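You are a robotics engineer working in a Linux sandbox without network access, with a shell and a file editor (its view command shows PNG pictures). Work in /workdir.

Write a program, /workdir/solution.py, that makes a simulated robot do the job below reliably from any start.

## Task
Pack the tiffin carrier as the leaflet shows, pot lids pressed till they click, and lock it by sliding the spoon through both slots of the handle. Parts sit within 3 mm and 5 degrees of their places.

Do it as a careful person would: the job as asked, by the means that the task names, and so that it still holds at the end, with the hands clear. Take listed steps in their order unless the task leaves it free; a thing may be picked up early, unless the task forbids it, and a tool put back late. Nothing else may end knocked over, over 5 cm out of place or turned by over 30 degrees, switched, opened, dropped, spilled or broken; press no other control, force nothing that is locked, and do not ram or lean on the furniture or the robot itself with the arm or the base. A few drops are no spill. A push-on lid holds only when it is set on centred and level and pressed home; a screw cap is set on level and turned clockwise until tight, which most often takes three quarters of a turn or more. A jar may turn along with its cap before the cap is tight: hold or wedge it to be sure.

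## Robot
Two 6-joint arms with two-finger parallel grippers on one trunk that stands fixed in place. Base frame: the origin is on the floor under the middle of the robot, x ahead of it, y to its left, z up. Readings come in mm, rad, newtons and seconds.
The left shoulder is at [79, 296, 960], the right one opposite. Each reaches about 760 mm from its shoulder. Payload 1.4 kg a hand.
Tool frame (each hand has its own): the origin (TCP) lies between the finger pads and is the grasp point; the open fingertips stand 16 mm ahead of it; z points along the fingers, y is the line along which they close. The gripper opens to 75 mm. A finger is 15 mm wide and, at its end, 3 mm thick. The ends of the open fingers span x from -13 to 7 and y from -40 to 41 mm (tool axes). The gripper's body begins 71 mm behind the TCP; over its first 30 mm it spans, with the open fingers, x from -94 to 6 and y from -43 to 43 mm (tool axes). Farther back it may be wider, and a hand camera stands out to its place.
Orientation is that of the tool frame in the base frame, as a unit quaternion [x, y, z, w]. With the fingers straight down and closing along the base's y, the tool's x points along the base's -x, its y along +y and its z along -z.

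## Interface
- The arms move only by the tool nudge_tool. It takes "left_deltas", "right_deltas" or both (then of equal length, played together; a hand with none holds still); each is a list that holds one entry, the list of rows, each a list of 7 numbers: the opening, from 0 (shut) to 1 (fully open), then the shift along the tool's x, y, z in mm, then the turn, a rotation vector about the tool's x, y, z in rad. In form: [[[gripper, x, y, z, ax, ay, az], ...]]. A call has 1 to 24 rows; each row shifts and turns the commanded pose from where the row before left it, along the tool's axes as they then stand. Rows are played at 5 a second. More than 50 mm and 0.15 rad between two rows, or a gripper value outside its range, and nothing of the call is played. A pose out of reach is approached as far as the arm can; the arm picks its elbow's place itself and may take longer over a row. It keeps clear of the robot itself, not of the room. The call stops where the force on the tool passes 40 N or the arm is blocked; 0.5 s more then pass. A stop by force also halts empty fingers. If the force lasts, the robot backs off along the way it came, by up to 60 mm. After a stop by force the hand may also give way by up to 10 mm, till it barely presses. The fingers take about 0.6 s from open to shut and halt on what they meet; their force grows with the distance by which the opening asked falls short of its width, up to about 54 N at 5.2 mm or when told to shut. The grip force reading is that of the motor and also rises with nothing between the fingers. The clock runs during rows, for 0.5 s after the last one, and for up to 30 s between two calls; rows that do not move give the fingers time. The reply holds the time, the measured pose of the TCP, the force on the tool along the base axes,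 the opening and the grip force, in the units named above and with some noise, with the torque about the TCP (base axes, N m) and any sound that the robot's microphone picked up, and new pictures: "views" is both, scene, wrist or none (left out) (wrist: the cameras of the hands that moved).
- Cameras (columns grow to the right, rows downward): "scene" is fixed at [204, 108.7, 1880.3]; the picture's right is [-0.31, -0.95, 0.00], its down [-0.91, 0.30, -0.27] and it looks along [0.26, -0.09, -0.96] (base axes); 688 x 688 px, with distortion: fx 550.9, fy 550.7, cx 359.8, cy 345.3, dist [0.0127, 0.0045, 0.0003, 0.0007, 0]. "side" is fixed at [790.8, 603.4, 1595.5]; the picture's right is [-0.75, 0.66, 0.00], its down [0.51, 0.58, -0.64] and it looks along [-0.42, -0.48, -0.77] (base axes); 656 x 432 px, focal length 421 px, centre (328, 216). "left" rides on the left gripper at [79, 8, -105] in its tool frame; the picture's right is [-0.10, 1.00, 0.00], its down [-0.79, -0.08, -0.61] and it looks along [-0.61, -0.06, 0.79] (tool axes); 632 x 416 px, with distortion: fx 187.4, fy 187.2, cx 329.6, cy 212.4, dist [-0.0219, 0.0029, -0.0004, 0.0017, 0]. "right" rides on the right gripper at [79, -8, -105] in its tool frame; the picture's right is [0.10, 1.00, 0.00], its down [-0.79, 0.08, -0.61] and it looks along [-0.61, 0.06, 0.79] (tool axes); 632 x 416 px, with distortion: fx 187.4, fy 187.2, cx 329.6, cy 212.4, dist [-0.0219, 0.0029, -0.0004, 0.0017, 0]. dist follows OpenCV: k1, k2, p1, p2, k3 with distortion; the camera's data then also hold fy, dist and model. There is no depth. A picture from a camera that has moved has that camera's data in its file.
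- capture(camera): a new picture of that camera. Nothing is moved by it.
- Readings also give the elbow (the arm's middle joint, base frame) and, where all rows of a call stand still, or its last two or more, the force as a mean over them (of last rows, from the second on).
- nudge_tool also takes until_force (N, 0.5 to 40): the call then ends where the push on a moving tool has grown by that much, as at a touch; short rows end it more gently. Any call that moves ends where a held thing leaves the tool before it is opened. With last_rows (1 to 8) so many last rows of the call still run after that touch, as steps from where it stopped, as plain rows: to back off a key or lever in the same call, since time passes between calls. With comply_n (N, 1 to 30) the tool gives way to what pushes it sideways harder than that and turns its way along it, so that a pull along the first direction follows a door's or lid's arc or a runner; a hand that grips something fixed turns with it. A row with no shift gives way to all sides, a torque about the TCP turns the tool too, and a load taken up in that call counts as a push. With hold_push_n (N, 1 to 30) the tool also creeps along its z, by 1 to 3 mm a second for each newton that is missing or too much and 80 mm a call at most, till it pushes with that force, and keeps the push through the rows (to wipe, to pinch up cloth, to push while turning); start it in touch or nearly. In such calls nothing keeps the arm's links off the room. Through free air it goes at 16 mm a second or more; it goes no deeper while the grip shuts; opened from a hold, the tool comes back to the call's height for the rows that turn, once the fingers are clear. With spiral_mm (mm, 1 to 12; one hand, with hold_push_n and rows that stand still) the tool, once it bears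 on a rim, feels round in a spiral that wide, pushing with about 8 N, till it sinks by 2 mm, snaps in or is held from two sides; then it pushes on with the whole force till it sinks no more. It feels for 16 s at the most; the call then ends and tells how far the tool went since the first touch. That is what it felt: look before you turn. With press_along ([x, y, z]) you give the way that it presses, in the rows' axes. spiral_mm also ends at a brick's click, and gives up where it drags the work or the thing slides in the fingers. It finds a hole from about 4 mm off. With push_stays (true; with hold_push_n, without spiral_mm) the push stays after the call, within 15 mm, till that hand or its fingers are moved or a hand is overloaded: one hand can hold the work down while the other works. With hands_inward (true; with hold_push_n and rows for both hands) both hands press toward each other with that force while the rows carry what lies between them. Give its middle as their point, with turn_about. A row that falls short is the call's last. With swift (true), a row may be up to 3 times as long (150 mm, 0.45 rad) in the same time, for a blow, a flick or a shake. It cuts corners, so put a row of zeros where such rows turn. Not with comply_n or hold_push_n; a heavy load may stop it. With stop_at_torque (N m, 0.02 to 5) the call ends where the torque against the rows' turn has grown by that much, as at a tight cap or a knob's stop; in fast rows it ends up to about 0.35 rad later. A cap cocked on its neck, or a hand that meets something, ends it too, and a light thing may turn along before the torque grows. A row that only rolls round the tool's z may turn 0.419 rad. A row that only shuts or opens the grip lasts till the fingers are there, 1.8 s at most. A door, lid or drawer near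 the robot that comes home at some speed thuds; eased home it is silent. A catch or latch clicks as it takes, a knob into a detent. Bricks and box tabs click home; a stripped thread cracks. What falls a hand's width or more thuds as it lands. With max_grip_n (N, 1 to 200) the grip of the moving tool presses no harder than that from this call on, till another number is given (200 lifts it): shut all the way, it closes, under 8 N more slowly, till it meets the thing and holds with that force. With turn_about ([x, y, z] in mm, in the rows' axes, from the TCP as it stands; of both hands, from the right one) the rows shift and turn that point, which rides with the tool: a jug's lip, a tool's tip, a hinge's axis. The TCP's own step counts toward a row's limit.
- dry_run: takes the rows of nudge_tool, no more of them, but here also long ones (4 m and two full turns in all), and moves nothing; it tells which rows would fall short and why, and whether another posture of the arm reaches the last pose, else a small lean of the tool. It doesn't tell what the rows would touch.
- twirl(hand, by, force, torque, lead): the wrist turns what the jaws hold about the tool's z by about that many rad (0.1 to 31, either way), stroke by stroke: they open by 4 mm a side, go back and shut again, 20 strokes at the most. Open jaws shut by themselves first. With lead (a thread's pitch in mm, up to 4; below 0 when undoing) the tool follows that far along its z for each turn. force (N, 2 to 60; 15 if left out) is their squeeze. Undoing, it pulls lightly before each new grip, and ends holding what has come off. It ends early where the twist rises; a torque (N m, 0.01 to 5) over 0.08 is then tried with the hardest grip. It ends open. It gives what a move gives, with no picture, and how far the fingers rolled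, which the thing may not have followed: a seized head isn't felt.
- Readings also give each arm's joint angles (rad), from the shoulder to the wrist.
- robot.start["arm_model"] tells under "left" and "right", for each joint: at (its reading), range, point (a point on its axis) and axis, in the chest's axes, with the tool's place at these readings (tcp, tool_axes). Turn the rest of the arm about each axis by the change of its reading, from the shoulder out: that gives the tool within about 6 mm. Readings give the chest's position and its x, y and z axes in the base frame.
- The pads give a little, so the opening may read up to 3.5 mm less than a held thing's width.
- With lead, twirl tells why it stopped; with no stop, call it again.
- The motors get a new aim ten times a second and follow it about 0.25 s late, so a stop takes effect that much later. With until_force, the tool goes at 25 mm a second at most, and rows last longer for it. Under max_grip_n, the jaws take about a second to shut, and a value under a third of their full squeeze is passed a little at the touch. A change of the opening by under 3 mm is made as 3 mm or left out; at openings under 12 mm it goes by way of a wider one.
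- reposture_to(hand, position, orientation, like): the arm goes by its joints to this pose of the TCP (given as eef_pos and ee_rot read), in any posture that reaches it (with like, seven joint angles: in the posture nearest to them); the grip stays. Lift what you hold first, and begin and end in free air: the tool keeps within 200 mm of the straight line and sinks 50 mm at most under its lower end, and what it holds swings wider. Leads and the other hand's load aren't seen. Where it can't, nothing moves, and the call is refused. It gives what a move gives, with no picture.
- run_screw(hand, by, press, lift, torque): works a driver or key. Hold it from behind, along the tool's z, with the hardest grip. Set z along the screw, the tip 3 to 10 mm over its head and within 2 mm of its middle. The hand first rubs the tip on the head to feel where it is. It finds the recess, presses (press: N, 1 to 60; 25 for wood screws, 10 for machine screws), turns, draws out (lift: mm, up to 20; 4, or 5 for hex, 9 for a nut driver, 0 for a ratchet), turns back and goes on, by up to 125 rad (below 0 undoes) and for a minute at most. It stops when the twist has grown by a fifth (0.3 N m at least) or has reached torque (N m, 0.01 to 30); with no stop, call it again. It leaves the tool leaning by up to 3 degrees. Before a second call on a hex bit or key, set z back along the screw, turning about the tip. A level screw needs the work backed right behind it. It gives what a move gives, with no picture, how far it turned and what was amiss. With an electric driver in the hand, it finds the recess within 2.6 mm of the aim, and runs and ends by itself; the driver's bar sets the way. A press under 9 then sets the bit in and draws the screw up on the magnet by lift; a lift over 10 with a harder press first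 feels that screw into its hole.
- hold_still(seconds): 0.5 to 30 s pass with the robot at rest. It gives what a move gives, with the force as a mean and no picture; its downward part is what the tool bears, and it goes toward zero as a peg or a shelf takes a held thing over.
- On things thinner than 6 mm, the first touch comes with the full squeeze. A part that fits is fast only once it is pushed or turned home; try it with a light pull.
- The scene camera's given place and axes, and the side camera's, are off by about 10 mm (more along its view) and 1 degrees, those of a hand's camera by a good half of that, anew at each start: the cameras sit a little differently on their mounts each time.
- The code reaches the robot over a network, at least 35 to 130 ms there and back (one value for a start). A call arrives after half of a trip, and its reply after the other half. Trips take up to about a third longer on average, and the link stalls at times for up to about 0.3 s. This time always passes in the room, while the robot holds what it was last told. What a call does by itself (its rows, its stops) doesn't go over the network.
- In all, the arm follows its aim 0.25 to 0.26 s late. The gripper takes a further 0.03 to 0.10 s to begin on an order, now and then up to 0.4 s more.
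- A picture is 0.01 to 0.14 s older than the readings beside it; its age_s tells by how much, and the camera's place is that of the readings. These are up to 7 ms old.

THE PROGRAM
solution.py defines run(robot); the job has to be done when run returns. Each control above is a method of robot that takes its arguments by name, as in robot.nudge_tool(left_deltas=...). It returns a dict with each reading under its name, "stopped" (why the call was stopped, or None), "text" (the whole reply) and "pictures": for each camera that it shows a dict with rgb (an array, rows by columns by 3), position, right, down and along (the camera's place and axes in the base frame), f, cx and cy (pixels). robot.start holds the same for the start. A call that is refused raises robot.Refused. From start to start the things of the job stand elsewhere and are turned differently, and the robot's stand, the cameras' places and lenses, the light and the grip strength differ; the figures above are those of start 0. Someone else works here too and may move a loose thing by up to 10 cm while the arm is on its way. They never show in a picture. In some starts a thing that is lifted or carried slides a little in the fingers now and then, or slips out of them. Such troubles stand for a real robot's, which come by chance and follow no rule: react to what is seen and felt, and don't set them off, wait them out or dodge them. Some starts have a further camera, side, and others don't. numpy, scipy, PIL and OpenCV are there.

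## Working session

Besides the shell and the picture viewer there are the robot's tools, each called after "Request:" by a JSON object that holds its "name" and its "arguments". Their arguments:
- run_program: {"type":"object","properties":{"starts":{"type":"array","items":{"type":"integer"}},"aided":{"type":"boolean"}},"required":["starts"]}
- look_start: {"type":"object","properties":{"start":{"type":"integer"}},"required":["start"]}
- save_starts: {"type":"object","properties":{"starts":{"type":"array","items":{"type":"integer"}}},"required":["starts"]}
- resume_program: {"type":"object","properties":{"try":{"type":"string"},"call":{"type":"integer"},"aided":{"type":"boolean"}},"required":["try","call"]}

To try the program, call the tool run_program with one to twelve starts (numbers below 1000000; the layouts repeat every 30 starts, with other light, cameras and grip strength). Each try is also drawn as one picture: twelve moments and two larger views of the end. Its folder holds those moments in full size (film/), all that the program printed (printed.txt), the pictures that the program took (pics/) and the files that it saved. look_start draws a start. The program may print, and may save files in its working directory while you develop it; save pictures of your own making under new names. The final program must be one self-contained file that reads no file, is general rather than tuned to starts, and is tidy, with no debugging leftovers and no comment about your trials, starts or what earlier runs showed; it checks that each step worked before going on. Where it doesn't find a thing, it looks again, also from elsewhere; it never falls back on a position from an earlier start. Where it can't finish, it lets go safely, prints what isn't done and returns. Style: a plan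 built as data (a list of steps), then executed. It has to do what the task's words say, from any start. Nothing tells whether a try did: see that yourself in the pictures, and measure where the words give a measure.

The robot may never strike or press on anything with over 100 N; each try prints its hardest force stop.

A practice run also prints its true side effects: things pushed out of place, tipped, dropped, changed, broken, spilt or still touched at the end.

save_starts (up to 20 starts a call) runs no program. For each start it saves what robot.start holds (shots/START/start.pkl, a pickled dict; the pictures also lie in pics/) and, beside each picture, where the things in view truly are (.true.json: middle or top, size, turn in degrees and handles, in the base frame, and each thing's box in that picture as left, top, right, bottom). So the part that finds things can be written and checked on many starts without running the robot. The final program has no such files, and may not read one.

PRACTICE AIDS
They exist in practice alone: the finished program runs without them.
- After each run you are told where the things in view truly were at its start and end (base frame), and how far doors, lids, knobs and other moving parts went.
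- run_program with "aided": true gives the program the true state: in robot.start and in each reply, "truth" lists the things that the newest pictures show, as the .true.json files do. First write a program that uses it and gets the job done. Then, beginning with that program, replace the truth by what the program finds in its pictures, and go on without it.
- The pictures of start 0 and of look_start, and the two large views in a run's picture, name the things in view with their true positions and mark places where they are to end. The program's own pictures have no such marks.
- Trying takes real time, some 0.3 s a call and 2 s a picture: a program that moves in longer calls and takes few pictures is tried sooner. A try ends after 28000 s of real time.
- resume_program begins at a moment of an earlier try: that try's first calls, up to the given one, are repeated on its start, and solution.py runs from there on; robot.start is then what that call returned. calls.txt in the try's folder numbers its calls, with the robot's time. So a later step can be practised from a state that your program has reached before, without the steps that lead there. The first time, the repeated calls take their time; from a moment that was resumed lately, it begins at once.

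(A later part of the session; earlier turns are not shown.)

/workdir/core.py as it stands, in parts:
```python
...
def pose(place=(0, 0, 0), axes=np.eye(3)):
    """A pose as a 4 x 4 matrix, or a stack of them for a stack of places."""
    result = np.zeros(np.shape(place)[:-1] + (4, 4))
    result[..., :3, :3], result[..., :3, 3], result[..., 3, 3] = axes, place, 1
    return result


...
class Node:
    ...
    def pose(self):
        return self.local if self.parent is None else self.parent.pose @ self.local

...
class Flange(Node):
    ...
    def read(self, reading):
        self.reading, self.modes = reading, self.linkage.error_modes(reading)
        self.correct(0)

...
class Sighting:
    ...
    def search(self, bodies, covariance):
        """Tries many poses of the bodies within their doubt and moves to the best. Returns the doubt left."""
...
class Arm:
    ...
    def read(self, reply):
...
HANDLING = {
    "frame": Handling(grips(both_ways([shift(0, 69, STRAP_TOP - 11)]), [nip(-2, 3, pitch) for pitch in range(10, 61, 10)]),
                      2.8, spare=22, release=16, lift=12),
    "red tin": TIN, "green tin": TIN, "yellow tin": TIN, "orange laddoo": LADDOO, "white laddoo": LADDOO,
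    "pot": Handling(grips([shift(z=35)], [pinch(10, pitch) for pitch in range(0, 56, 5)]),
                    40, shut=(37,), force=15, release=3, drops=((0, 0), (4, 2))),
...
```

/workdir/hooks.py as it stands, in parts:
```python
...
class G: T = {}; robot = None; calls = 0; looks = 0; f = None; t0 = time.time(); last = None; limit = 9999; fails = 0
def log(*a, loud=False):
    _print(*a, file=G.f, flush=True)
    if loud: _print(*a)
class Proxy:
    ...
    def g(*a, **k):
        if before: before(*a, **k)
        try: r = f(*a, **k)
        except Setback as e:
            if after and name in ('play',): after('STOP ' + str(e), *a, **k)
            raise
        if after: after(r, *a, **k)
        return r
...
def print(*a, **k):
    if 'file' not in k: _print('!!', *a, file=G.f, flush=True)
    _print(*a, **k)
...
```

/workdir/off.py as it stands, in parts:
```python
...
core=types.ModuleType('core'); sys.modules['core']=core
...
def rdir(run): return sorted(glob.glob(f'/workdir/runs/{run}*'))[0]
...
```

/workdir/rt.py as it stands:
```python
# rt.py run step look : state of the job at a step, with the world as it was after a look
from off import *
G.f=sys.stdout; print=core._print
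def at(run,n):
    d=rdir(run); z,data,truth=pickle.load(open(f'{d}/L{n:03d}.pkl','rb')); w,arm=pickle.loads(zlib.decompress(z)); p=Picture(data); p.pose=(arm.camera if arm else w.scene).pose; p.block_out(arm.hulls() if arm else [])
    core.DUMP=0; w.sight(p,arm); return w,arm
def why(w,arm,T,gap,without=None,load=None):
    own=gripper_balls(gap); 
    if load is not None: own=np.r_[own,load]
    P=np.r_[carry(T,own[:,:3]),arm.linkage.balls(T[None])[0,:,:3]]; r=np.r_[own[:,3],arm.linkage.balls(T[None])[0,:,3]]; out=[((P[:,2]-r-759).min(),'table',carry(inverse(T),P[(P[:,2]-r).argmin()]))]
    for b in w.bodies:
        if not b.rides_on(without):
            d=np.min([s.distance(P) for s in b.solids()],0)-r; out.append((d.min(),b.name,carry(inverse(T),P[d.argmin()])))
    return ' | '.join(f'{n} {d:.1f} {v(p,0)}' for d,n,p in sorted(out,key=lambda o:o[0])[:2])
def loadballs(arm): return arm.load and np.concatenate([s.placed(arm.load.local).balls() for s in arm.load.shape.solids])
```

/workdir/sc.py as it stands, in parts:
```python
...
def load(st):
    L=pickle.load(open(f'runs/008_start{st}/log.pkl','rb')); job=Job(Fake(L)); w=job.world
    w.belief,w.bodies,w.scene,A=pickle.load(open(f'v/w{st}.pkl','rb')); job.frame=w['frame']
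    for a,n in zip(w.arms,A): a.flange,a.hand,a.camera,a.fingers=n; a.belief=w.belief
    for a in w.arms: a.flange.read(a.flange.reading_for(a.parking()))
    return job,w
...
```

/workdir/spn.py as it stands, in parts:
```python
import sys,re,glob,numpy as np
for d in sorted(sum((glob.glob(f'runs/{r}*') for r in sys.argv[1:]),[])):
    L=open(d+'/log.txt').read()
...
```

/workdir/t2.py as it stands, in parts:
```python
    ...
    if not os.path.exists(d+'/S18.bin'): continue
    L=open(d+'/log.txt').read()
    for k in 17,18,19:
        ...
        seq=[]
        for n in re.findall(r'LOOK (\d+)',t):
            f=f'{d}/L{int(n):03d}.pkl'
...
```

```bash
cd /workdir && export OMP_NUM_THREADS=1 && for s in 160 154; do echo "=== $s"; python3 lg.py 037_start$s 13 13 | cut -c1-250; done; echo; python3 lg.py 037_start151 17 17 | cut -c1-250
```

```text
=== 160
STEP 13 orange laddoo call 358
WAY orange laddoo right cost 20.8 drop 20 from [ 645.  -225.6  758.9] pick h-0 p45 r-10 put h-16 p46 r-10 grip [-7.1  2.1 29.1]
c359 r17 [638.8 -211.7 843.7] lag [1.7 -1.7 0.4] 0.8 F [-5 -0 0] g40.7
c360 r1 [639.4 -211.7 844.2] lag [1.1 -1.7 -0.1] 0.4 F [-2 -1 -0] g48.6
LOOK 99 c361 r h[-0.5 0.3 -0.2] fg0.47  | orange laddoo 144 s0.37 d[0.1 -0.4 0 0 0 0]
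c362 r1 [639.6 -213.5 844.5] lag [0.4 -2.0 -0.8] 0.7 F [-1 0 2] g48.6
LOOK 100 c363 r h[0 0.2 0] fg0.48  | orange laddoo 144 s0.37 d[0.2 -0.8 0 0 0 0]
c364 r3 [639.0 -220.2 815.8] lag [0.8 -0.6 0.3] 0.5 F [1 1 0] g48.6
c365 r3 [638.4 -224.9 787.9] lag [0.6 -0.8 0.3] 0.5 F [2 0 -1] g48.6
c366 r2 [638.1 -224.9 787.1] lag [0.9 -0.8 1.1] 0.5 F [1 1 2] g36.7
c367 r4 [638.5 -225.4 836.7] lag [0.2 -0.4 5.7] 0.4 F [-3 0 -1] g36.7 T[640 -267 826 y0 t0]
LOOK 101 c368 r h[0.2 1.0 0.2] fg0.38  | orange laddoo 90 s0.52 d[0.2 0.1 -0.1 0 0 0]
c369 r14 [425.8 36.7 913.2] lag [2.6 -1.1 1.7] 0.5 F [-2 -5 -1] g36.7 T[430 -5 903 y-16 t1]
LOOK 102 c370 r h[-0.6 0.5 -0.2] fg0.44  | orange laddoo 90 s0.55 d[0.3 0 -0.2 0 0 0]
c371 r4 [482.9 36.6 914.0] lag [0.8 0 0.8] 0.2 F [-3 -4 -2] g36.7 T[487 -6 904 y-16 t1]
c372 r4 [537.4 37.1 910.2] lag [1.9 -0.3 1.7] 0.3 F [-4 -5 -1] g36.7 T[541 -6 900 y-16 t1]
LOOK 103 c373 r h[-0.1 0.3 -0.2] fg0.52  | orange laddoo 90 s0.61 d[0.1 0 0 0 0 0]
c374 r3 [538.4 35.7 879.3] lag [2.4 0.2 3.1] 0.2 F [1 2 1] g36.7 T[563 59 836 y64 t1]
c375 r1 [539.2 36.7 881.5] lag [2.1 -0.3 1.9] 0.3 F [-4 -4 -0] g36.7 T[563 59 836 y64 t1]
LOOK 104 c376 r h[0.6 0 -0.3] fg0.51  | orange laddoo 78 s0.43 d[0.1 0 -0.1 0 0 0]
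c377 r2 [539.0 35.4 866.2] lag [2.6 0.2 1.8] 0.2 F [1 1 0] g36.7 T[563 59 836 y64 t1]
c378 r1 [539.3 36.3 867.4] lag [2.3 -0.7 0.6] 0.2 F [-2 -2 0] g40.7
c379 r3 [541.5 41.7 897.6] lag [1.7 -0.3 1.1] 0.4 F [-5 -5 -1] g40.7
LOOK 105 c380 r h[-0.7 -0.6 0.5] fg0.55
LOOK 106 c380 r h[-0.7 -0.6 0.5] fg0.55  | orange laddoo 42 s09 d[-0.1 0.3 0 0 0 0]
MISFIT orange laddoo [0.6 0 0] [-0.3 -0.5 0 0 0 0.3]
FRAME [554.3 66.5 758.9 -0.1 0 -15.7] | orange laddoo [1.6 35.0 58.6 -0.7 -0.9 79.5] T[563 59 836 y64 t1] | orange laddoo [1.8 -35.2 58.5 0 -1.0 0.1] T[563 59 836 y64 t1]
TRUE orange laddoo [-0.4 34.2 -6.0] yaw -10 tilt 1 basetilt 1 est [-0.3 -0.5 0 0 0 0.3] goal [0 -35.0 3.4]
=== 154
STEP 13 orange laddoo call 341
WAY orange laddoo right cost 11.7 drop 14 from [ 611.9 -402.8  759. ] pick h90 p0 r-10 put h115 p-1 r-11 grip [ 3.5  2.3 30.6]
c342 r15 [602.2 -397.7 843.1] lag [-3.8 -1.1 -0.7] 0.8 F [-6 1 -0] g40.5
c343 r1 [602.2 -397.5 843.4] lag [-3.8 -1.2 -0.9] 0.8 F [-3 0 0] g48.5
LOOK 92 c344 r h[-1.3 -0.1 -0.2] fg0.60  | orange laddoo 123 s0.52 d[-0.5 -0.4 0 0 0 0]
c345 r1 [601.6 -398.5 843.6] lag [-3.3 -1.9 -0.6] 0.7 F [-0 1 0] g48.5
LOOK 93 c346 r h[-0.3 -0.2 0.1] fg0.60  | orange laddoo 122 s0.55 d[0.1 0 0 0 0 0]
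c347 r2 [605.6 -399.5 817.0] lag [-2.7 -1.2 -1.0] 0.5 F [-3 2 0] g48.5
c348 r2 [609.7 -399.7 790.1] lag [-2.5 -1.4 -1.4] 0.5 F [-1 1 1] g48.5
c349 r2 [610.5 -400.1 789.4] lag [-3.3 -1.1 -0.7] 0.4 F [-2 1 -0] g36.5
c350 r4 [609.8 -400.7 841.1] lag [-2.0 -0.7 2.0] 0.7 F [-4 1 -1] g36.5 T[590 -417 830 y0 t1]
LOOK 94 c351 r h[-0.6 -0.3 -0.2] fg0.56  | orange laddoo 99 s0.61 d[0.3 0.3 0.1 0 0 0]
c352 r10 [539.1 -306.7 898.7] lag [-1.1 0.1 0.6] 0.5 F [4 0 -0] g36.5 T[518 -326 887 y8 t0]
c353 r10 [471.4 -210.8 956.0] lag [-2.4 0.9 0.2] 0.5 F [2 1 -1] g36.5 T[450 -230 944 y17 t1]
c354 r10 [400.2 -114.8 1014.0] lag [-1.9 0.7 -0.9] 0.4 F [0 0 -1] g36.5 T[378 -134 1003 y25 t1]
c355 r4 [491.3 -81.6 938.4] lag [-0.9 0.5 -1.5] 0.2 F [-4 -3 -1] g36.5 T[468 -98 927 y24 t1]
LOOK 95 c356 r h[-1.6 0.1 0.1] fg0.49  | orange laddoo 99 s0.54 d[-0.1 0.1 0.1 0 0 0]
c357 r4 [510 -115.2 913.3] lag [-0.8 0.5 -1.5] 0.3 F [-2 -0 0] g36.5 T[488 -132 902 y25 t1]
LOOK 96 c358 r h[0 -0.1 -0.1] fg0.42  | orange laddoo 90 s0.54 d[-0.1 0 0.1 0 0 0]
c359 r3 [511.4 -115.2 883.7] lag [-0.9 -0.4 -2.6] 0.3 F [3 1 -0] g36.5 T[490 -133 872 y25 t1]
c360 r1 [511.4 -116.4 882.0] lag [-1.0 0.3 -1.5] 0.3 F [0 0 0] g36.5 T[489 -133 871 y25 t1]
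LOOK 97 c361 r h[-0.3 0.2 -0.2] fg0.40
c362 r2 [512.7 -116.7 862.3] lag [-1.6 0.6 -2.4] 0.3 F [0 1 -0] g36.5 T[491 -133 851 y25 t1]
c363 r1 [512.3 -116.7 862.0] lag [-1.2 0.6 -2.1] 0.3 F [0 1 1] g39.8
c364 r3 [507.6 -118.3 889.7] lag [-1.7 -0.4 -0.4] 0.3 F [-3 -2 -1] g40.5
LOOK 98 c365 r h[0.2 -0.1 0] fg0.41
LOOK 99 c365 r h[0.2 -0.1 0] fg0.41
MISFIT orange laddoo [0.8 0 0] [0.8 -0.2 0 0 0 130]
FRAME [522.5 -83.9 759.0 0.2 0 165.0] | orange laddoo [-1.3 -33.8 58.9 -1.0 0.5 -100.1] T[506 -67 836 y65 t1] | orange laddoo [-2.6 35.0 58.6 -0.6 0.8 -50.2] T[493 -127 837 y5 t34]
TRUE orange laddoo [2.4 -28.3 -5.0] yaw -70 tilt 34 basetilt 1 est [0.8 -0.2 0 0 0 130] goal [0 -35.0 3.4]

STEP 17 roll call 440
WAY roll right cost 11.1 drop 12 from [ 507.6 -418.5  759.1] pick h-89 p40 r0 put h73 p41 r-5 grip [-0.   5.6 21.9]
c441 r23 [510.1 -423.2 835.7] lag [-0.3 -0.6 0] 0.5 F [-3 1 1] g15.4
c442 r1 [509.8 -423.8 835.4] lag [0 0 0.3] 0.5 F [-3 -0 0] g32.4
LOOK 116 c443 r h[0.5 0.4 0.1] fg0.43  | roll 272 s0.43 d[0.1 0 0 0 0 -0.2]
c444 r2 [509.0 -424.0 808.6] lag [0.3 0.1 -0.5] 0.5 F [-0 0 1] g32.4
c445 r2 [508.3 -423.2 781.6] lag [-0.5 -1.0 -1.0] 0.4 F [2 0 -1] g32.4
c446 r1 [507.6 -424.1 780.8] lag [-0.3 -0.7 -0.7] 0.4 F [-3 -1 2] g32.4
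c447 r1 [507.6 -424.2 780.8] lag [-0.3 -0.6 -0.7] 0.4 F [-0 0 0] g25.3
c448 r2 [508.0 -424.1 780.6] lag [-0.7 -0.7 -0.5] 0.2 F [-2 1 1] g18.9
c449 r4 [507.5 -425.3 833.8] lag [0.2 0.6 1.1] 0.3 F [2 -0 -2] g18.9 T[497 -440 821 y-90 t0]
LOOK 117 c450 r h[1.4 0.1 0.1] fg0.46  | roll 150 s0.57 d[0 0 0 0.1 0 0]
c452 r30 [589.9 -45.2 956.3] lag [0 1.0 -1.0] 0.2 F [-5 -2 -1] g18.9 T[581 -74 945 y72 t5]
LOOK 118 c453 r h[0 0.2 -0.4] fg0.54  | roll 150 s0.62 d[0 0.1 0 0 0 0]
c454 r1 [588.6 -45.2 953.3] lag [1.0 -0.2 -0.3] 0.2 F [5 2 1] g18.9 T[579 -74 941 y73 t5]
c455 r3 [588.6 -46.0 915.2] lag [1.4 1.0 1.2] 0.3 F [3 1 0] g18.9 T[579 -74 904 y73 t4]
c456 r1 [590.5 -45.4 918.8] lag [0 1.1 -1.3] 0.3 F [-1 -0 -1] g18.9 T[581 -73 908 y73 t5]
c457 r1 [589.5 -44.4 917.0] lag [0.2 0.5 -0.9] 0.5 F [5 2 1] g18.9 T[581 -73 905 y73 t5]
LOOK 119 c458 r h[0.8 0.4 0.3] fg0.54
c459 r2 [589.2 -44.2 900.7] lag [0.2 0.8 -0.3] 0.4 F [3 0 2] g18.9 T[581 -74 890 y72 t4]
c460 r1 [589.1 -44.7 898.3] lag [0.3 1.3 2.1] 0.2 F [3 1 0] g24.8
c461 r2 [586.6 -42.9 926.7] lag [0.6 -0.3 1.0] 0.6 F [2 0 -1] g24.8
LOOK 120 c462 r h[0 -0.6 -0.1] fg0.52  | roll 29 s0.58 d[-1.3 0.5 0 0 0 0.7]
MISFIT roll [0.7 0 0.8] [-0.6 0.4 0 0 0 0.8]
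FRAME [555.6 -38.7 758.8 -0.1 -0.2 162.7] | yellow tin [-0.5 -0.1 105.6 -0.6 -0.7 0.1]  | roll [-33.9 -0.4 108.6 1.1 -1.0 -179.2] T[582 -74 878 y78 t54]
TRUE roll [35.1 -1.8 36.0] yaw 5 tilt 54 basetilt 1 est [-0.6 0.4 0 0 0 0.8] goal [34.0 0 3.4]
```

```bash
cd /workdir && export OMP_NUM_THREADS=1 && python3 lad.py laddoo 028 029 030 034 | grep "0 -35" | cut -c1-120; cat ov2.py
```

```text
028:32 o r d24 h100 p10 r-6 [  0 -35] pre -1.0 0.2 post -1.0 0.2 tilt 1
028:33 o r d29 h-17 p50 r-6 [  0 -35] pre 1.0 6.7 post 0.3 5.4 tilt 1
028:34 o r d20 h67 p14 r4 [  0 -35] pre -0.5 -0.3 post -0.5 -0.3 tilt 1
028:46 o r d20 h79 p14 r-5 [  0 -35] pre -0.2 -0.6 post -0.4 0.4 tilt 1
029:55 o r d29 h-23 p45 r-9 [  0 -35] pre -1.4 -0.6 post -1.4 -0.6 tilt 1
029:60 o l d29 h-16 p51 r9 [  0 -35] pre -86.5 -551.6 post -86.5 -551.6 tilt 1
029:63 o r d29 h-12 p45 r-9 [  0 -35] pre 0.4 -0.7 post 0.4 -0.7 tilt 1
029:65 o r d24 h84 p9 r-10 [  0 -35] pre 0.5 1.4 post 0.5 1.4 tilt 1
029:68 o r d24 h-0 p40 r-11 [  0 -35] pre -2.0 1.0 post -2.0 1.0 tilt 1
029:73 o r d29 h-26 p45 r-9 [  0 -35] pre -0.2 -0.5 post -0.1 -0.4 tilt 1
029:78 o r d24 h78 p9 r-10 [  0 -35] pre 0.1 0.4 post 0.2 0.4 tilt 1
029:82 o r d24 h129 p0 r-10 [  0 -35] pre -0.5 0.9 post -0.5 0.9 tilt 0
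029:89 o r d24 h-16 p46 r-10 [  0 -35] pre -0.2 -0.4 post -0.2 -0.4 tilt 1
030:103 o r d20 h-38 p45 r-6 [  0 -35] pre -5.0 2.7 post -3.0 1.7 tilt 1
030:63 o r d20 h-16 p51 r-10 [  0 -35] pre -0.8 1.5 post -0.8 1.5 tilt 1
030:90 o r d23 h-16 p46 r-10 [  0 -35] pre 0.7 -0.2 post 0.7 -0.2 tilt 1
030:92 o r d20 h97 p11 r0 [  0 -35] pre -0.3 -0.7 post -0.2 0.3 tilt 1
030:93 o r d20 h-14 p46 r-10 [  0 -35] pre 0.5 0.1 post 0.2 1.0 tilt 1
030:95 o r d14 h122 p-1 r-4 [  0 -35] pre -0.3 -1.3 post -0.0 0.9 tilt 1
030:98 o r d20 h84 p9 r-11 [  0 -35] pre -0.4 0.3 post -0.4 0.3 tilt 1
034:120 o r d23 h-16 p51 r-9 [  0 -35] pre -1.1 0.5 post -1.1 0.5 tilt 1
034:121 o r d20 h-23 p46 r-10 [  0 -35] pre 0.0 -0.8 post 0.0 -0.8 tilt 1
034:122 o r d20 h91 p11 r0 [  0 -35] pre -1.0 -0.4 post -1.0 0.6 tilt 1
034:123 o r d23 h-16 p51 r-10 [  0 -35] pre -1.5 0.2 post -1.5 0.2 tilt 1
034:133 o r d20 h-33 p40 r-11 [  0 -35] pre -0.2 0.4 post 0.1 1.9 tilt 1
034:142 o r d14 h127 p-1 r-4 [  0 -35] pre -1.2 -0.2 post -0.7 0.6 tilt 1
034:145 o r d20 h-24 p39 r-11 [  0 -35] pre -1.2 0.4 post -1.2 0.3 tilt 1
# ov2.py scale cols run:look[:body[:half]] ... crops around a body (default whole picture), with and without dots
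from off import *
s=float(sys.argv[1]); ims=[]
for a in sys.argv[3:]:
    a=a.split(':'); w,arm,p,_=look(a[0],int(a[1])); box=None
    if len(a)>2:
        B=[b for b in w.bodies if b.name==a[2].replace('_',' ')]; b=min(B,key=lambda b:np.linalg.norm(b.pose[:3,3]-(arm.pose[:3,3] if arm else 0)))
        h=int(a[3]) if len(a)>3 else 60; c=p.project(carry(b.pose,b.shape.outline(np.array([0,0,900.]))[0])).mean(0); x=int(np.clip(c[0],h,p.width-h)); y=int(np.clip(c[1],h,p.height-h)); box=(x-h,y-h,x+h,y+h)
    for d in ([False,True] if os.environ.get('RAW') else [True]): ims.append(overlay(w,arm,p,s,box,d,':'.join(a[:2])))
save(grid(ims,int(sys.argv[2])))
```

```bash
cd /workdir && export OMP_NUM_THREADS=1 && cat > t6.py <<'E'
from off import *
G.f=sys.stdout; print=core._print
for run,a,b in ('037_start160',103,125),('037_start154',96,118):
    d=rdir(run)
    for n in range(a,b):
        tr=pickle.load(open(f'{d}/L{n:03d}.pkl','rb'))[2] or []
        print(run,n,[(q['name'][:2],*map(int,q['centre']),int(q['tilt'])) for q in tr if ('laddoo' in q['name'] and q['centre'][2]>800) or q['name'] in('green tin','cross divider')])
E
python3 t6.py; RAW=1 python3 ov2.py 3 4 037_start160:104:orange_laddoo:70 037_start160:106:green_tin:70 037_start154:97:green_tin:70 037_start154:99:green_tin:70
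```

```text
037_start160 103 [('cr', 555, 27, 836, 1), ('or', 563, 59, 836, 1), ('gr', 554, 26, 842, 1), ('or', 541, -6, 900, 1)]
037_start160 104 [('cr', 555, 27, 836, 1), ('or', 563, 59, 836, 1), ('gr', 554, 26, 842, 1), ('or', 543, -6, 871, 1)]
037_start160 105 [('cr', 555, 28, 836, 1), ('or', 563, 59, 836, 1), ('gr', 554, 26, 842, 1), ('or', 534, -8, 837, 40)]
037_start160 106 [('cr', 555, 28, 836, 1), ('or', 563, 59, 836, 1), ('gr', 554, 26, 842, 1), ('or', 534, -8, 837, 40)]
037_start160 107 [('cr', 555, 28, 836, 1), ('or', 563, 59, 836, 1), ('gr', 554, 26, 842, 1), ('or', 534, -8, 837, 40)]
037_start160 108 [('cr', 555, 28, 836, 1), ('or', 563, 59, 836, 1), ('wh', 569, -336, 830, 1), ('gr', 554, 26, 842, 1), ('or', 534, -8, 837, 40)]
037_start160 109 [('cr', 555, 28, 836, 1), ('or', 563, 59, 836, 1), ('wh', 537, 21, 905, 2), ('gr', 554, 26, 842, 1), ('or', 534, -8, 837, 40)]
037_start160 110 [('cr', 555, 28, 836, 1), ('or', 563, 59, 836, 1), ('wh', 585, 18, 901, 1), ('gr', 554, 26, 842, 1), ('or', 534, -8, 837, 40)]
037_start160 111 [('cr', 555, 28, 836, 1), ('or', 563, 59, 836, 1), ('wh', 586, 16, 870, 1), ('gr', 554, 26, 842, 1), ('or', 534, -8, 837, 40)]
037_start160 112 [('cr', 555, 28, 836, 1), ('or', 563, 59, 836, 1), ('wh', 586, 16, 870, 1), ('gr', 554, 26, 842, 1), ('or', 534, -8, 837, 40)]
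037_start160 113 [('cr', 555, 28, 836, 1), ('or', 563, 59, 836, 1), ('wh', 587, 16, 837, 1), ('gr', 554, 26, 842, 1), ('or', 534, -8, 837, 40)]
037_start160 114 [('cr', 555, 28, 836, 1), ('or', 563, 59, 836, 1), ('wh', 587, 16, 837, 1), ('gr', 554, 26, 842, 1), ('or', 534, -8, 837, 40)]
037_start160 115 [('cr', 555, 28, 836, 1), ('or', 563, 59, 836, 1), ('wh', 587, 16, 837, 1), ('gr', 554, 26, 842, 1), ('or', 534, -8, 837, 40), ('wh', 639, -335, 827, 0)]
037_start160 116 [('cr', 555, 28, 836, 1), ('or', 563, 59, 836, 1), ('wh', 587, 16, 837, 1), ('gr', 554, 26, 842, 1), ('or', 534, -8, 837, 40), ('wh', 462, -51, 903, 1)]
037_start160 117 [('cr', 555, 28, 836, 1), ('or', 563, 59, 836, 1), ('wh', 587, 16, 837, 1), ('gr', 554, 26, 842, 1), ('or', 534, -8, 837, 40), ('wh', 518, 36, 902, 1)]
037_start160 118 [('cr', 555, 28, 836, 1), ('or', 563, 59, 836, 1), ('wh', 587, 16, 837, 1), ('gr', 554, 26, 842, 1), ('or', 534, -8, 837, 40), ('wh', 519, 37, 868, 1)]
037_start160 119 [('cr', 555, 28, 836, 1), ('or', 563, 59, 836, 1), ('wh', 587, 16, 837, 1), ('gr', 554, 26, 842, 1), ('or', 534, -8, 837, 40), ('wh', 519, 37, 868, 1)]
037_start160 120 [('cr', 555, 28, 836, 1), ('or', 563, 59, 836, 1), ('wh', 587, 16, 837, 1), ('gr', 554, 26, 842, 1), ('or', 534, -8, 837, 40), ('wh', 520, 37, 835, 1)]
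037_start160 121 [('cr', 555, 28, 836, 1), ('or', 563, 59, 836, 1), ('wh', 587, 16, 837, 1), ('gr', 554, 26, 842, 1), ('or', 534, -8, 837, 40), ('wh', 520, 37, 835, 1)]
037_start160 122 [('cr', 555, 28, 836, 1), ('or', 563, 59, 836, 1), ('wh', 587, 16, 837, 1), ('gr', 554, 26, 842, 1), ('or', 534, -8, 837, 40), ('wh', 520, 37, 835, 1)]
037_start160 123 [('cr', 555, 28, 836, 1), ('or', 563, 59, 836, 1), ('wh', 587, 16, 837, 1), ('gr', 554, 26, 842, 1), ('or', 534, -8, 837, 40), ('wh', 520, 37, 835, 1)]
037_start160 124 [('cr', 555, 28, 836, 1), ('or', 563, 59, 836, 1), ('wh', 587, 16, 837, 1), ('gr', 554, 26, 842, 1), ('or', 534, -8, 837, 40), ('wh', 520, 37, 835, 1)]
037_start154 96 [('cr', 500, -99, 836, 1), ('or', 507, -66, 836, 1), ('gr', 499, -99, 842, 1), ('or', 488, -132, 902, 1)]
037_start154 97 [('cr', 500, -99, 836, 1), ('or', 507, -66, 836, 1), ('gr', 499, -99, 842, 1), ('or', 489, -133, 871, 1)]
037_start154 98 [('cr', 500, -99, 836, 1), ('or', 506, -67, 836, 1), ('gr', 498, -99, 842, 1), ('or', 493, -127, 837, 34)]
037_start154 99 [('cr', 500, -99, 836, 1), ('or', 506, -67, 836, 1), ('gr', 498, -99, 842, 1), ('or', 493, -127, 837, 34)]
037_start154 100 [('cr', 500, -99, 836, 1), ('or', 506, -67, 836, 1), ('gr', 498, -99, 842, 1), ('or', 493, -127, 837, 34)]
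037_start154 101 [('cr', 500, -99, 836, 1), ('or', 506, -67, 836, 1), ('wh', 520, -486, 829, 0), ('gr', 498, -99, 842, 1), ('or', 493, -127, 837, 34)]
037_start154 102 [('cr', 500, -99, 836, 1), ('or', 506, -67, 836, 1), ('wh', 420, -109, 944, 1), ('gr', 498, -99, 842, 1), ('or', 493, -127, 837, 34)]
037_start154 103 [('cr', 500, -99, 836, 1), ('or', 506, -67, 836, 1), ('wh', 532, -106, 903, 1), ('gr', 498, -99, 842, 1), ('or', 493, -127, 837, 34)]
037_start154 104 [('cr', 500, -99, 836, 1), ('or', 506, -67, 836, 1), ('wh', 531, -108, 870, 1), ('gr', 498, -99, 842, 1), ('or', 493, -127, 837, 34)]
037_start154 105 [('cr', 500, -99, 836, 1), ('or', 506, -67, 836, 1), ('wh', 532, -108, 837, 1), ('gr', 498, -99, 842, 1), ('or', 493, -127, 837, 34)]
037_start154 106 [('cr', 500, -99, 836, 1), ('or', 506, -67, 836, 1), ('wh', 532, -108, 837, 1), ('gr', 498, -99, 842, 1), ('or', 493, -127, 837, 34)]
037_start154 107 [('cr', 500, -99, 836, 1), ('or', 506, -67, 836, 1), ('wh', 532, -108, 837, 1), ('gr', 498, -99, 842, 1), ('or', 493, -127, 837, 34)]
037_start154 108 [('cr', 500, -99, 836, 1), ('or', 506, -67, 836, 1), ('wh', 532, -108, 837, 1), ('gr', 498, -99, 842, 1), ('or', 493, -127, 837, 34), ('wh', 590, -486, 828, 0)]
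037_start154 109 [('cr', 500, -99, 836, 1), ('or', 506, -67, 836, 1), ('wh', 532, -108, 837, 1), ('gr', 498, -99, 842, 1), ('or', 493, -127, 837, 34), ('wh', 405, -177, 901, 1)]
037_start154 110 [('cr', 500, -99, 836, 1), ('or', 506, -67, 836, 1), ('wh', 532, -108, 837, 1), ('gr', 498, -99, 842, 1), ('or', 493, -127, 837, 34), ('wh', 465, -92, 904, 1)]
037_start154 111 [('cr', 500, -99, 836, 1), ('or', 506, -67, 836, 1), ('wh', 532, -108, 837, 1), ('gr', 498, -99, 842, 1), ('or', 493, -127, 837, 34), ('wh', 463, -89, 871, 1)]
037_start154 112 [('cr', 500, -99, 836, 1), ('or', 506, -67, 836, 1), ('wh', 532, -108, 837, 1), ('gr', 498, -99, 842, 1), ('or', 493, -127, 837, 34), ('wh', 463, -90, 835, 1)]
037_start154 113 [('cr', 500, -99, 836, 1), ('or', 506, -67, 836, 1), ('wh', 532, -108, 837, 1), ('gr', 498, -99, 842, 1), ('or', 493, -127, 837, 34), ('wh', 463, -90, 835, 1)]
037_start154 114 [('cr', 500, -99, 836, 1), ('or', 506, -67, 836, 1), ('wh', 532, -108, 837, 1), ('gr', 498, -99, 842, 1), ('or', 493, -127, 837, 34), ('wh', 463, -90, 835, 1)]
037_start154 115 [('cr', 500, -99, 836, 1), ('or', 506, -67, 836, 1), ('wh', 532, -108, 837, 1), ('gr', 498, -99, 842, 1), ('or', 493, -127, 837, 34), ('wh', 463, -90, 835, 1)]
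037_start154 116 [('cr', 500, -99, 836, 1), ('or', 506, -67, 836, 1), ('wh', 532, -108, 837, 1), ('gr', 498, -99, 842, 1), ('or', 493, -127, 837, 34), ('wh', 463, -90, 835, 1)]
037_start154 117 [('cr', 500, -99, 836, 1), ('or', 506, -67, 836, 1), ('wh', 532, -108, 837, 1), ('gr', 498, -99, 842, 1), ('or', 493, -127, 837, 34), ('wh', 463, -90, 835, 1)]
```

View /workdir/v/m0.png

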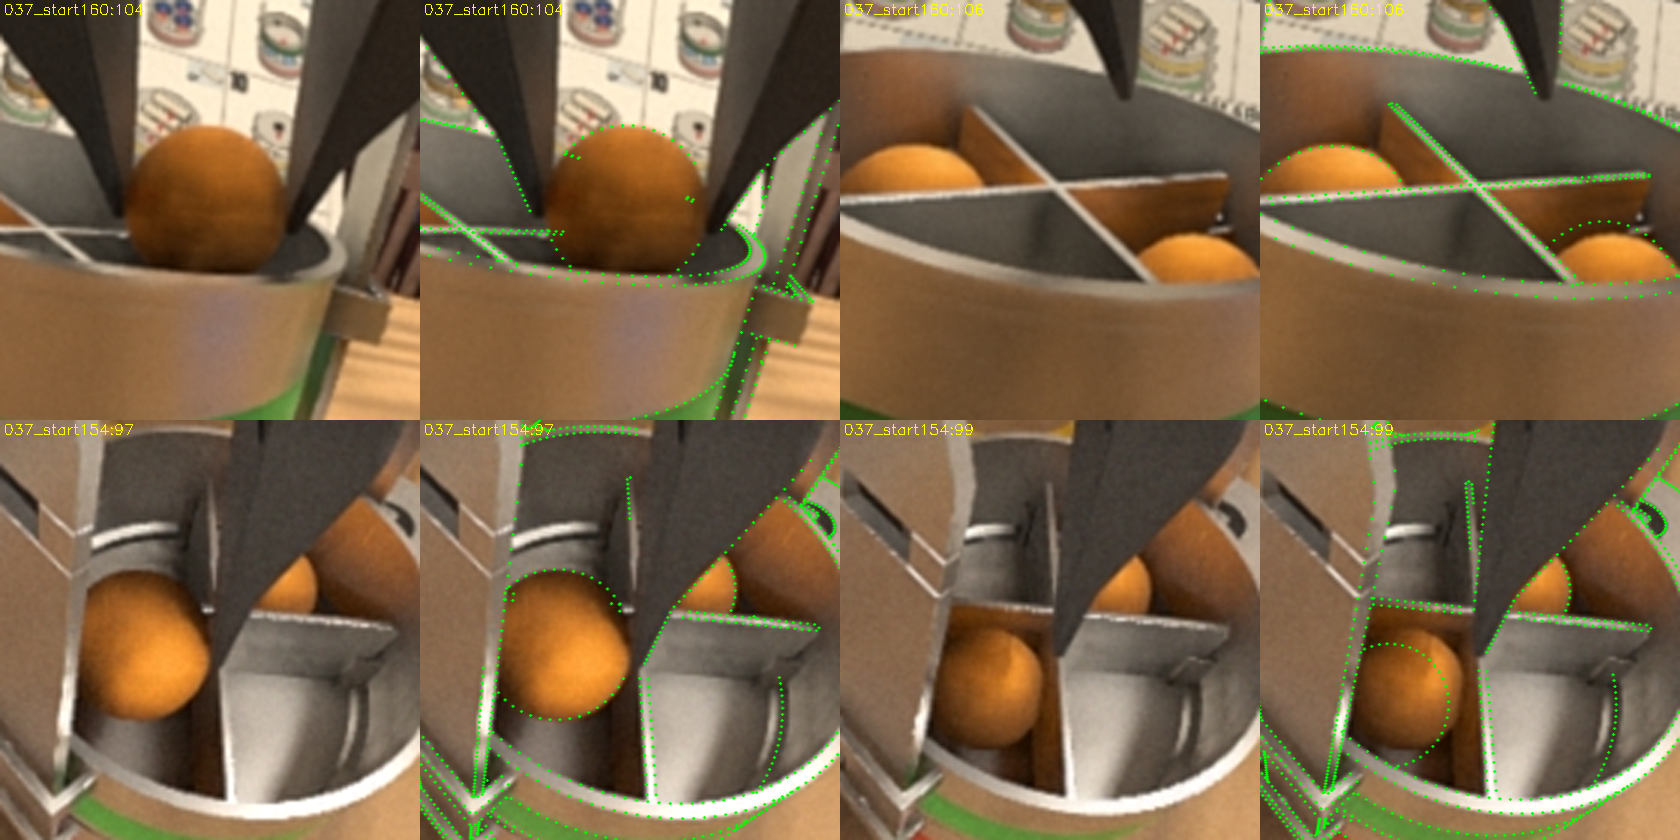

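```bash
cd /workdir && export OMP_NUM_THREADS=1 && cat > t7.py <<'E'
from rt import *
import re
kind=sys.argv[1]
for d in sorted(sum((glob.glob(f'runs/{r}*') for r in sys.argv[2:]),[])):
    run=d[5:]; L=open(d+'/log.txt').read().split('\n'); way=None; n=None
    for i,l in enumerate(L):
        m=re.match(r' WAY (.*) (left|right) cost ([\d.]+) drop (\d+).* put (h-?\d+ p-?\d+ r-?\d+)',l)
        if m: way=m.groups()
        m=re.match(r'  LOOK (\d+)',l)
        if m: n=int(m.group(1))
        m=re.match(r'   c\d+ \w1 t\S+ r\S+ \[(.*?)\] lag \[(.*?)\].* F \[(.*?)\] g([\d.]+)/.*max_grip',l)
        if m and way and kind in way[0] and 'T[' in ''.join(L[i-2:i]) and float(m.group(1).split()[2])>840:
            p=re.match(r'   c\d+ \w+ t\S+ r\S+ \[(.*?)\] lag \[(.*?)\].* F \[(.*?)\] g([\d.]+)/',[x for x in L[i-3:i] if x.startswith('   c') and 'creep' not in x][-1])
            w,arm=at(run,n); f=lambda s:np.array(s.split(),float); T=pose(f(p.group(1)),arm.pose[:3,:3])
            mv=T[:3,:3].T@(f(m.group(1))-f(p.group(1)))
            tr=[x for x in L[i:i+14] if x.startswith('  TRUE')]; t=re.search(r'tilt (\d+)',tr[0]).group(1) if tr else '?'
            W=HANDLING[way[0]].width
            print(run.replace('_start',':'),way[0][0],'c'+way[2],'d'+way[3],way[4],'g',p.group(4),m.group(4),'dy %.1f'%mv[1],'t'+t,'|',why(w,arm,T,float(m.group(4)),arm.load))
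E
timeout 550 python3 t7.py laddoo 037 034 | cut -c1-170
```

```text
034:120 o c9.9 d20 h64 p41 r-5 g 36.4 40.5 dy -0.5 t1 | divider 2.7 [6 -22 12] | frame 4.5 [30 0 -120]
034:120 o c20.7 d23 h-16 p51 r-9 g 36.6 40.6 dy 0.6 t1 | green tin 1.0 [5 -23 -4] | divider 1.6 [6 22 8]
034:120 w c11.5 d20 h-5 p46 r0 g 36.6 40.6 dy -0.3 t1 | divider 1.4 [6 22 12] | frame 7.6 [-3 -35 -75]
034:120 w c10.4 d20 h-16 p41 r1 g 36.7 40.6 dy 0.7 t1 | green tin 0.8 [4 -25 -16] | divider 2.0 [-2 -22 16]
034:121 o c10.1 d20 h57 p40 r-6 g 36.4 40.3 dy -0.5 t1 | divider 2.5 [6 -22 12] | frame 6.4 [30 0 -120]
034:121 o c18.1 d20 h-23 p46 r-10 g 36.9 41.1 dy 0.3 t1 | divider 0.9 [6 23 8] | frame 1.8 [-53 -41 -61]
034:121 w c8.2 d20 h-23 p41 r-0 g 37.2 41.1 dy 1.3 t1 | divider 2.2 [6 23 8] | green tin 11.6 [-14 -23 4]
034:121 w c8.5 d17 h-23 p36 r-0 g 36.9 40.8 dy 0.2 t1 | green tin 1.9 [4 -25 -16] | divider 2.1 [-2 22 16]
034:122 o c9.8 d20 h70 p41 r-5 g 36.5 40.5 dy -0.8 t1 | divider 1.1 [6 -22 12] | frame 3.8 [-81 24 -49]
034:122 o c8.9 d20 h91 p11 r0 g 37.2 41.2 dy 0.7 t1 | divider 3.0 [-2 -22 16] | frame 4.4 [-3 7 -75]
034:122 w c6.6 d17 h1 p25 r1 g 37.0 40.9 dy -0.0 t1 | divider 2.3 [6 23 8] | green tin 5.9 [-18 23 0]
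034:122 w c6.4 d17 h1 p30 r1 g 36.8 40.7 dy -0.2 t1 | divider 2.1 [-2 22 16] | green tin 5.0 [4 -25 -16]
034:123 o c11.2 d20 h63 p45 r-6 g 36.5 40.5 dy 0.5 t1 | divider 2.3 [6 -22 12] | frame 4.6 [20 -0 -120]
034:123 o c19.8 d23 h-16 p51 r-10 g 36.8 40.8 dy -0.5 t1 | divider 0.5 [5 23 4] | green tin 1.5 [5 -24 -8]
034:123 w c12.7 d20 h-6 p46 r-0 g 37.0 41.0 dy -0.8 t1 | divider 2.3 [6 23 8] | frame 7.4 [-3 -35 -75]
034:123 w c10.7 d20 h-17 p41 r0 g 37.2 41.2 dy -0.0 t1 | green tin 2.8 [4 25 -12] | divider 3.5 [-2 -22 16]
034:133 o c10.7 d20 h57 p39 r-5 g 36.3 40.2 dy 0.3 t1 | frame 2.9 [30 -0 -120] | divider 3.6 [6 -22 12]
034:133 o c15.6 d20 h-33 p40 r-11 g 37.0 40.9 dy -0.2 t1 | divider 0.6 [-2 22 16] | green tin 5.2 [5 -23 0]
034:133 w c9.0 d20 h-23 p35 r-1 g 36.7 40.7 dy 1.2 t1 | divider 2.5 [6 -22 8] | green tin 10.7 [-14 -23 4]
034:133 w c7.9 d17 h-23 p35 r-1 g 36.4 40.5 dy 0.3 t1 | divider 2.1 [-2 22 16] | green tin 3.0 [4 -25 -16]
034:142 o c10.6 d20 h67 p39 r-5 g 36.4 40.3 dy 0.4 t1 | divider 2.5 [6 -22 12] | frame 2.8 [30 0 -120]
034:142 o c8.7 d14 h127 p-1 r-4 g 36.7 40.8 dy 0.1 t1 | divider 0.7 [6 -22 12] | green tin 0.9 [4 24 -12]
034:142 w c7.9 d20 h-3 p30 r-1 g 37.2 41.3 dy -0.7 t1 | divider 1.5 [6 23 8] | green tin 7.1 [-18 -23 -0]
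034:142 w c7.2 d17 h-23 p31 r-1 g 36.9 41.0 dy 0.4 t1 | divider 2.0 [-2 22 16] | green tin 4.1 [4 -24 -12]
034:145 o c12.6 d20 h56 p44 r-10 g 36.8 40.6 dy 0.3 t1 | divider 2.2 [6 -22 16] | green tin 7.2 [-14 23 4]
034:145 o c13.4 d20 h-24 p39 r-11 g 36.4 40.2 dy 0.5 t1 | divider 2.0 [-2 21 16] | green tin 4.4 [5 -23 -4]
034:145 w c9.3 d20 h-14 p39 r-1 g 37.1 41.3 dy -0.4 t1 | divider 3.6 [6 -22 12] | green tin 12.5 [-14 23 4]
034:145 w c6.3 d17 h-15 p34 r-1 g 36.8 40.9 dy 0.7 t1 | divider 2.2 [-2 -22 16] | green tin 2.5 [4 -25 -16]
037:150 o c9.0 d17 h52 p40 r-9 g 36.3 40.2 dy -0.6 t1 | divider 2.7 [6 -22 12] | frame 4.3 [-91 -24 -56]
037:150 o c21.7 d23 h-18 p49 r-9 g 36.9 41.1 dy -0.6 t1 | divider 1.0 [6 23 8] | frame 1.1 [-62 -41 -61]
037:150 w c13.7 d20 h-8 p44 r1 g 36.6 40.5 dy -0.3 t1 | divider 2.4 [6 22 12] | frame 6.0 [-3 -35 -75]
037:150 w c8.8 d17 h-8 p34 r6 g 36.9 40.8 dy 0.1 t1 | divider 1.1 [-2 -22 16] | green tin 3.9 [4 -25 -16]
037:151 o c9.5 d17 h62 p40 r-4 g 36.1 40.2 dy -0.8 t1 | divider 0.7 [6 -22 8] | frame 1.8 [30 0 -120]
037:151 o c16.1 d20 h-28 p39 r-10 g 36.1 40.0 dy -0.6 t1 | divider 0.3 [-2 21 16] | frame 2.5 [-71 -41 -61]
037:151 w c8.5 d20 h-18 p39 r0 g 36.6 40.5 dy 0.4 t1 | divider 3.0 [6 22 8] | green tin 12.9 [-14 23 4]
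037:151 w c8.9 d17 h-17 p34 r0 g 36.6 40.7 dy 0.4 t1 | divider 0.5 [-2 22 16] | green tin 4.0 [4 25 -16]
037:153 o c11.3 d20 h56 p44 r-10 g 36.9 41.0 dy -0.5 t1 | divider 2.9 [6 -22 16] | green tin 6.3 [-14 23 4]
037:153 o c19.6 d23 h-14 p49 r-11 g 36.8 40.8 dy 0.0 t1 | divider 1.9 [6 22 8] | green tin 2.4 [5 -23 0]
037:153 w c14.1 d20 h-4 p49 r-1 g 37.1 41.1 dy 1.0 t1 | divider 0.6 [6 23 8] | frame 7.8 [5 -43 -64]
037:153 w c10.6 d17 h-4 p34 r5 g 36.9 41.0 dy 0.4 t1 | divider 0.1 [-2 -22 16] | green tin 4.7 [4 -25 -16]
037:154 o c9.3 d20 h65 p40 r-6 g 36.5 40.5 dy -0.5 t1 | divider 2.7 [6 -22 12] | frame 3.5 [30 -0 -120]
037:154 o c11.7 d14 h115 p-1 r-11 g 36.5 39.8 dy 0.4 t34 | divider 0.3 [-6 -22 12] | green tin 1.2 [4 25 -16]
037:154 w c6.4 d17 h-15 p21 r0 g 37.0 41.0 dy 0.2 t1 | divider 2.5 [6 -23 8] | green tin 4.3 [-18 23 0]
037:154 w c6.0 d17 h-15 p31 r0 g 36.8 40.8 dy -0.3 t1 | divider 2.9 [-2 -22 16] | green tin 4.8 [4 25 -16]
037:159 o c11.4 d20 h66 p39 r-5 g 36.4 40.5 dy 0.7 t1 | frame 3.2 [30 0 -120] | divider 3.7 [6 -22 12]
037:159 o c16.6 d23 h-14 p45 r-11 g 37.1 41.1 dy 0.2 t1 | divider 1.1 [5 23 4] | green tin 1.5 [5 -24 -4]
037:159 w c11.7 d20 h-4 p45 r-1 g 36.7 40.8 dy -0.7 t1 | divider 2.4 [6 22 12] | frame 9.2 [-3 -35 -75]
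037:159 w c8.9 d20 h-14 p40 r-1 g 36.7 40.8 dy -0.2 t1 | green tin 1.8 [4 24 -12] | divider 3.0 [-2 -22 16]
037:160 o c13.1 d20 h64 p40 r-6 g 36.7 40.7 dy 0.1 t1 | frame 3.2 [30 -0 -120] | divider 3.9 [6 -22 12]
037:160 o c20.8 d20 h-16 p46 r-10 g 36.7 40.7 dy 0.7 t1 | frame 0.1 [-53 -41 -61] | divider 0.2 [5 23 4]
037:160 w c12.6 d20 h-6 p46 r-0 g 36.4 40.3 dy -0.1 t1 | divider 2.7 [6 22 8] | frame 6.3 [-3 -35 -75]
037:160 w c10.6 d20 h-16 p41 r-0 g 37.4 41.4 dy -0.1 t1 | divider 1.8 [-2 -22 16] | green tin 2.8 [4 -25 -16]
037:163 o c13.5 d20 h92 p45 r-1 g 36.6 40.6 dy -0.8 t1 | divider -0.3 [6 22 12] | frame 3.8 [-91 -24 -56]
037:163 o c13.7 d17 h-29 p41 r-10 g 36.3 40.4 dy -0.1 t1 | frame 0.8 [-71 -41 -61] | divider 0.8 [-6 22 12]
037:163 w c6.4 d17 h-8 p31 r-0 g 36.4 40.5 dy 0.1 t1 | divider 2.5 [6 22 8] | frame 6.8 [5 -43 -85]
037:163 w c8.8 d17 h-29 p36 r0 g 36.4 40.5 dy 0.5 t1 | green tin 1.0 [4 -24 -12] | divider 1.9 [-2 22 16]
```

```bash
cd /workdir && export OMP_NUM_THREADS=1 && cat > t8.py <<'E'
import re,glob,collections,sys
import numpy as np
kind=sys.argv[1]
C=collections.defaultdict(lambda:[0,0])
for d in sorted(glob.glob('runs/0[23]*')):
    if d[5:8] in('035','036'): continue
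    way=None
    try: L=open(d+'/log.txt').read().split('\n')
    except OSError: continue
    for l in L:
        m=re.match(r' WAY (.*) (left|right) cost ([\d.]+) drop (\d+).* put h(-?\d+) p(-?\d+) r(-?\d+)',l)
        if m: way=m.groups()
        m=re.match(r'  TRUE (.*'+kind+r') \[(\S+) (\S+) (\S+)\] yaw (\S+) tilt (\d+).* goal \[(\S+) (\S+)',l)
        if m:
            g=m.groups(); e=np.array(g[1:3],float)-np.array(g[6:8],float)
            if np.hypot(*e)>25: continue
            bad=int(g[5])>5 or np.hypot(*e)>3.2 or (kind=='roll' and abs(float(g[4]))>=4)
            k=(int(way[3]),round(abs(int(way[6]))/5)*5); C[k][0]+=1; C[k][1]+=int(g[5])>5
            if bad: print(d[5:],way,e.round(1),'yaw',g[4],'tilt',g[5])
for k in sorted(C): print(k,C[k],end='; ')
E
python3 t8.py laddoo; echo; echo; python3 t8.py roll; diff <(grep -n "LADDOO =" -A2 src_old8/s9*.py 2>/dev/null) <(grep -n "LADDOO =" -A2 src/s9*.py); ls -d src_old*
```

```text
024_start3 ('white laddoo', 'right', '16.5', '24', '-12', '51', '5') [ 2.6 -2.6] yaw -59 tilt 5
024_start3 ('white laddoo', 'right', '16.5', '20', '-12', '31', '5') [ 3.4 -1.1] yaw -89 tilt 5
024_start9 ('orange laddoo', 'right', '35.4', '24', '-14', '49', '-11') [ 1.2 -7. ] yaw -71 tilt 39
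026_start31 ('white laddoo', 'right', '16.4', '24', '-21', '50', '0') [ 3.  -2.1] yaw -61 tilt 0
026_start43 ('orange laddoo', 'right', '17.1', '20', '-10', '30', '-13') [ 0.7 -9.5] yaw 79 tilt 35
028_start33 ('orange laddoo', 'right', '29.8', '29', '-17', '50', '-6') [0.7 5.4] yaw 89 tilt 1
029_start63 ('white laddoo', 'right', '22.7', '29', '-1', '46', '0') [  7.5 -12.4] yaw -52 tilt 38
029_start82 ('orange laddoo', 'right', '16.9', '24', '78', '40', '-10') [8.3 7.2] yaw -47 tilt 40
030_start103 ('orange laddoo', 'right', '17.2', '20', '-38', '45', '-6') [-2.5  2.4] yaw 73 tilt 1
037_start154 ('orange laddoo', 'right', '11.7', '14', '115', '-1', '-11') [2.4 6.7] yaw -70 tilt 34
(14, 5) [2, 0]; (14, 10) [1, 1]; (16, 0) [1, 0]; (16, 5) [2, 0]; (17, 0) [16, 0]; (17, 5) [4, 0]; (17, 10) [2, 0]; (20, 0) [36, 0]; (20, 5) [24, 0]; (20, 10) [11, 0]; (20, 15) [1, 1]; (23, 0) [1, 0]; (23, 10) [6, 0]; (24, 0) [21, 0]; (24, 5) [15, 0]; (24, 10) [32, 2]; (29, 0) [1, 1]; (29, 5) [1, 0]; (29, 10) [5, 0]; 

024_start0 ('roll', 'right', '14.5', '16', '78', '40', '-1') [-0.9 -4.3] yaw 1 tilt 1
024_start9 ('roll', 'right', '21.0', '12', '62', '39', '-9') [4.9 0.5] yaw 1 tilt 1
026_start31 ('roll', 'right', '10.5', '8', '69', '40', '10') [ 0.3 -3.8] yaw -3 tilt 0
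026_start33 ('roll', 'right', '25.4', '12', '89', '39', '-19') [5. 5.] yaw 0 tilt 127
026_start35 ('roll', 'right', '8.7', '8', '82', '41', '9') [-2.  -3.3] yaw 2 tilt 1
028_start33 ('roll', 'right', '20.8', '16', '76', '40', '-0') [-0.6  3.3] yaw 0 tilt 0
028_start34 ('roll', 'right', '7.9', '8', '68', '20', '9') [-3.5 -3.3] yaw 1 tilt 1
030_start103 ('roll', 'right', '7.9', '8', '68', '35', '-11') [0.5 0.5] yaw 7 tilt 34
030_start90 ('roll', 'right', '9.5', '8', '75', '40', '-11') [-3.2  1.5] yaw 2 tilt 2
034_start121 ('roll', 'right', '11.3', '12', '67', '40', '-6') [-3.1 -1. ] yaw 0 tilt 1
037_start151 ('roll', 'right', '11.1', '12', '73', '41', '-5') [ 1.1 -1.8] yaw 5 tilt 54
037_start154 ('roll', 'right', '7.8', '8', '75', '30', '-6') [-0.1  0.8] yaw 4 tilt 1
037_start160 ('roll', 'right', '16.6', '8', '74', '45', '-11') [0.2 0.4] yaw 4 tilt 1
(4, 10) [2, 0]; (8, 0) [22, 0]; (8, 5) [5, 0]; (8, 10) [49, 1]; (8, 15) [1, 0]; (8, 20) [5, 0]; (12, 0) [6, 0]; (12, 5) [3, 1]; (12, 10) [2, 0]; (12, 20) [1, 1]; (16, 0) [13, 0]; (16, 10) [2, 0]; (21, 0) [3, 0]; 1,3c1,3
< 36:LADDOO = Handling(grips([shift(z=17.3)], [nip(3.5, 13.5, pitch) for pitch in range(0, 51, 5)], range(-10, 11, 5)),
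< 37-                  37, shut=34, force=3, unsure=1.6, release=3, drops=((14, 0), (17, 1), (20, 2.5), (23, 6), (27, 11)))
< 38-HANDLING = {
---
> 39:LADDOO = Handling(grips([shift(z=17.3)], [nip(3.5, 13.5, pitch) for pitch in range(0, 51, 5)], range(-10, 11, 5)),
> 40-                  37, shut=(34,), force=3, unsure=1.6, release=3, drops=((14, 0), (17, 1), (20, 2.5), (23, 6), (27, 11)))
> 41-ROLL_TILTS = tuple(shift(0.013 * angle * abs(angle), 0, 10.3) @ turn(Y, angle) @ shift(z=-10.3) for angle in range(-20, 21, 5))
src_old1
src_old10
src_old2
src_old3
src_old4
src_old5
src_old6
src_old7
src_old8
src_old9
```

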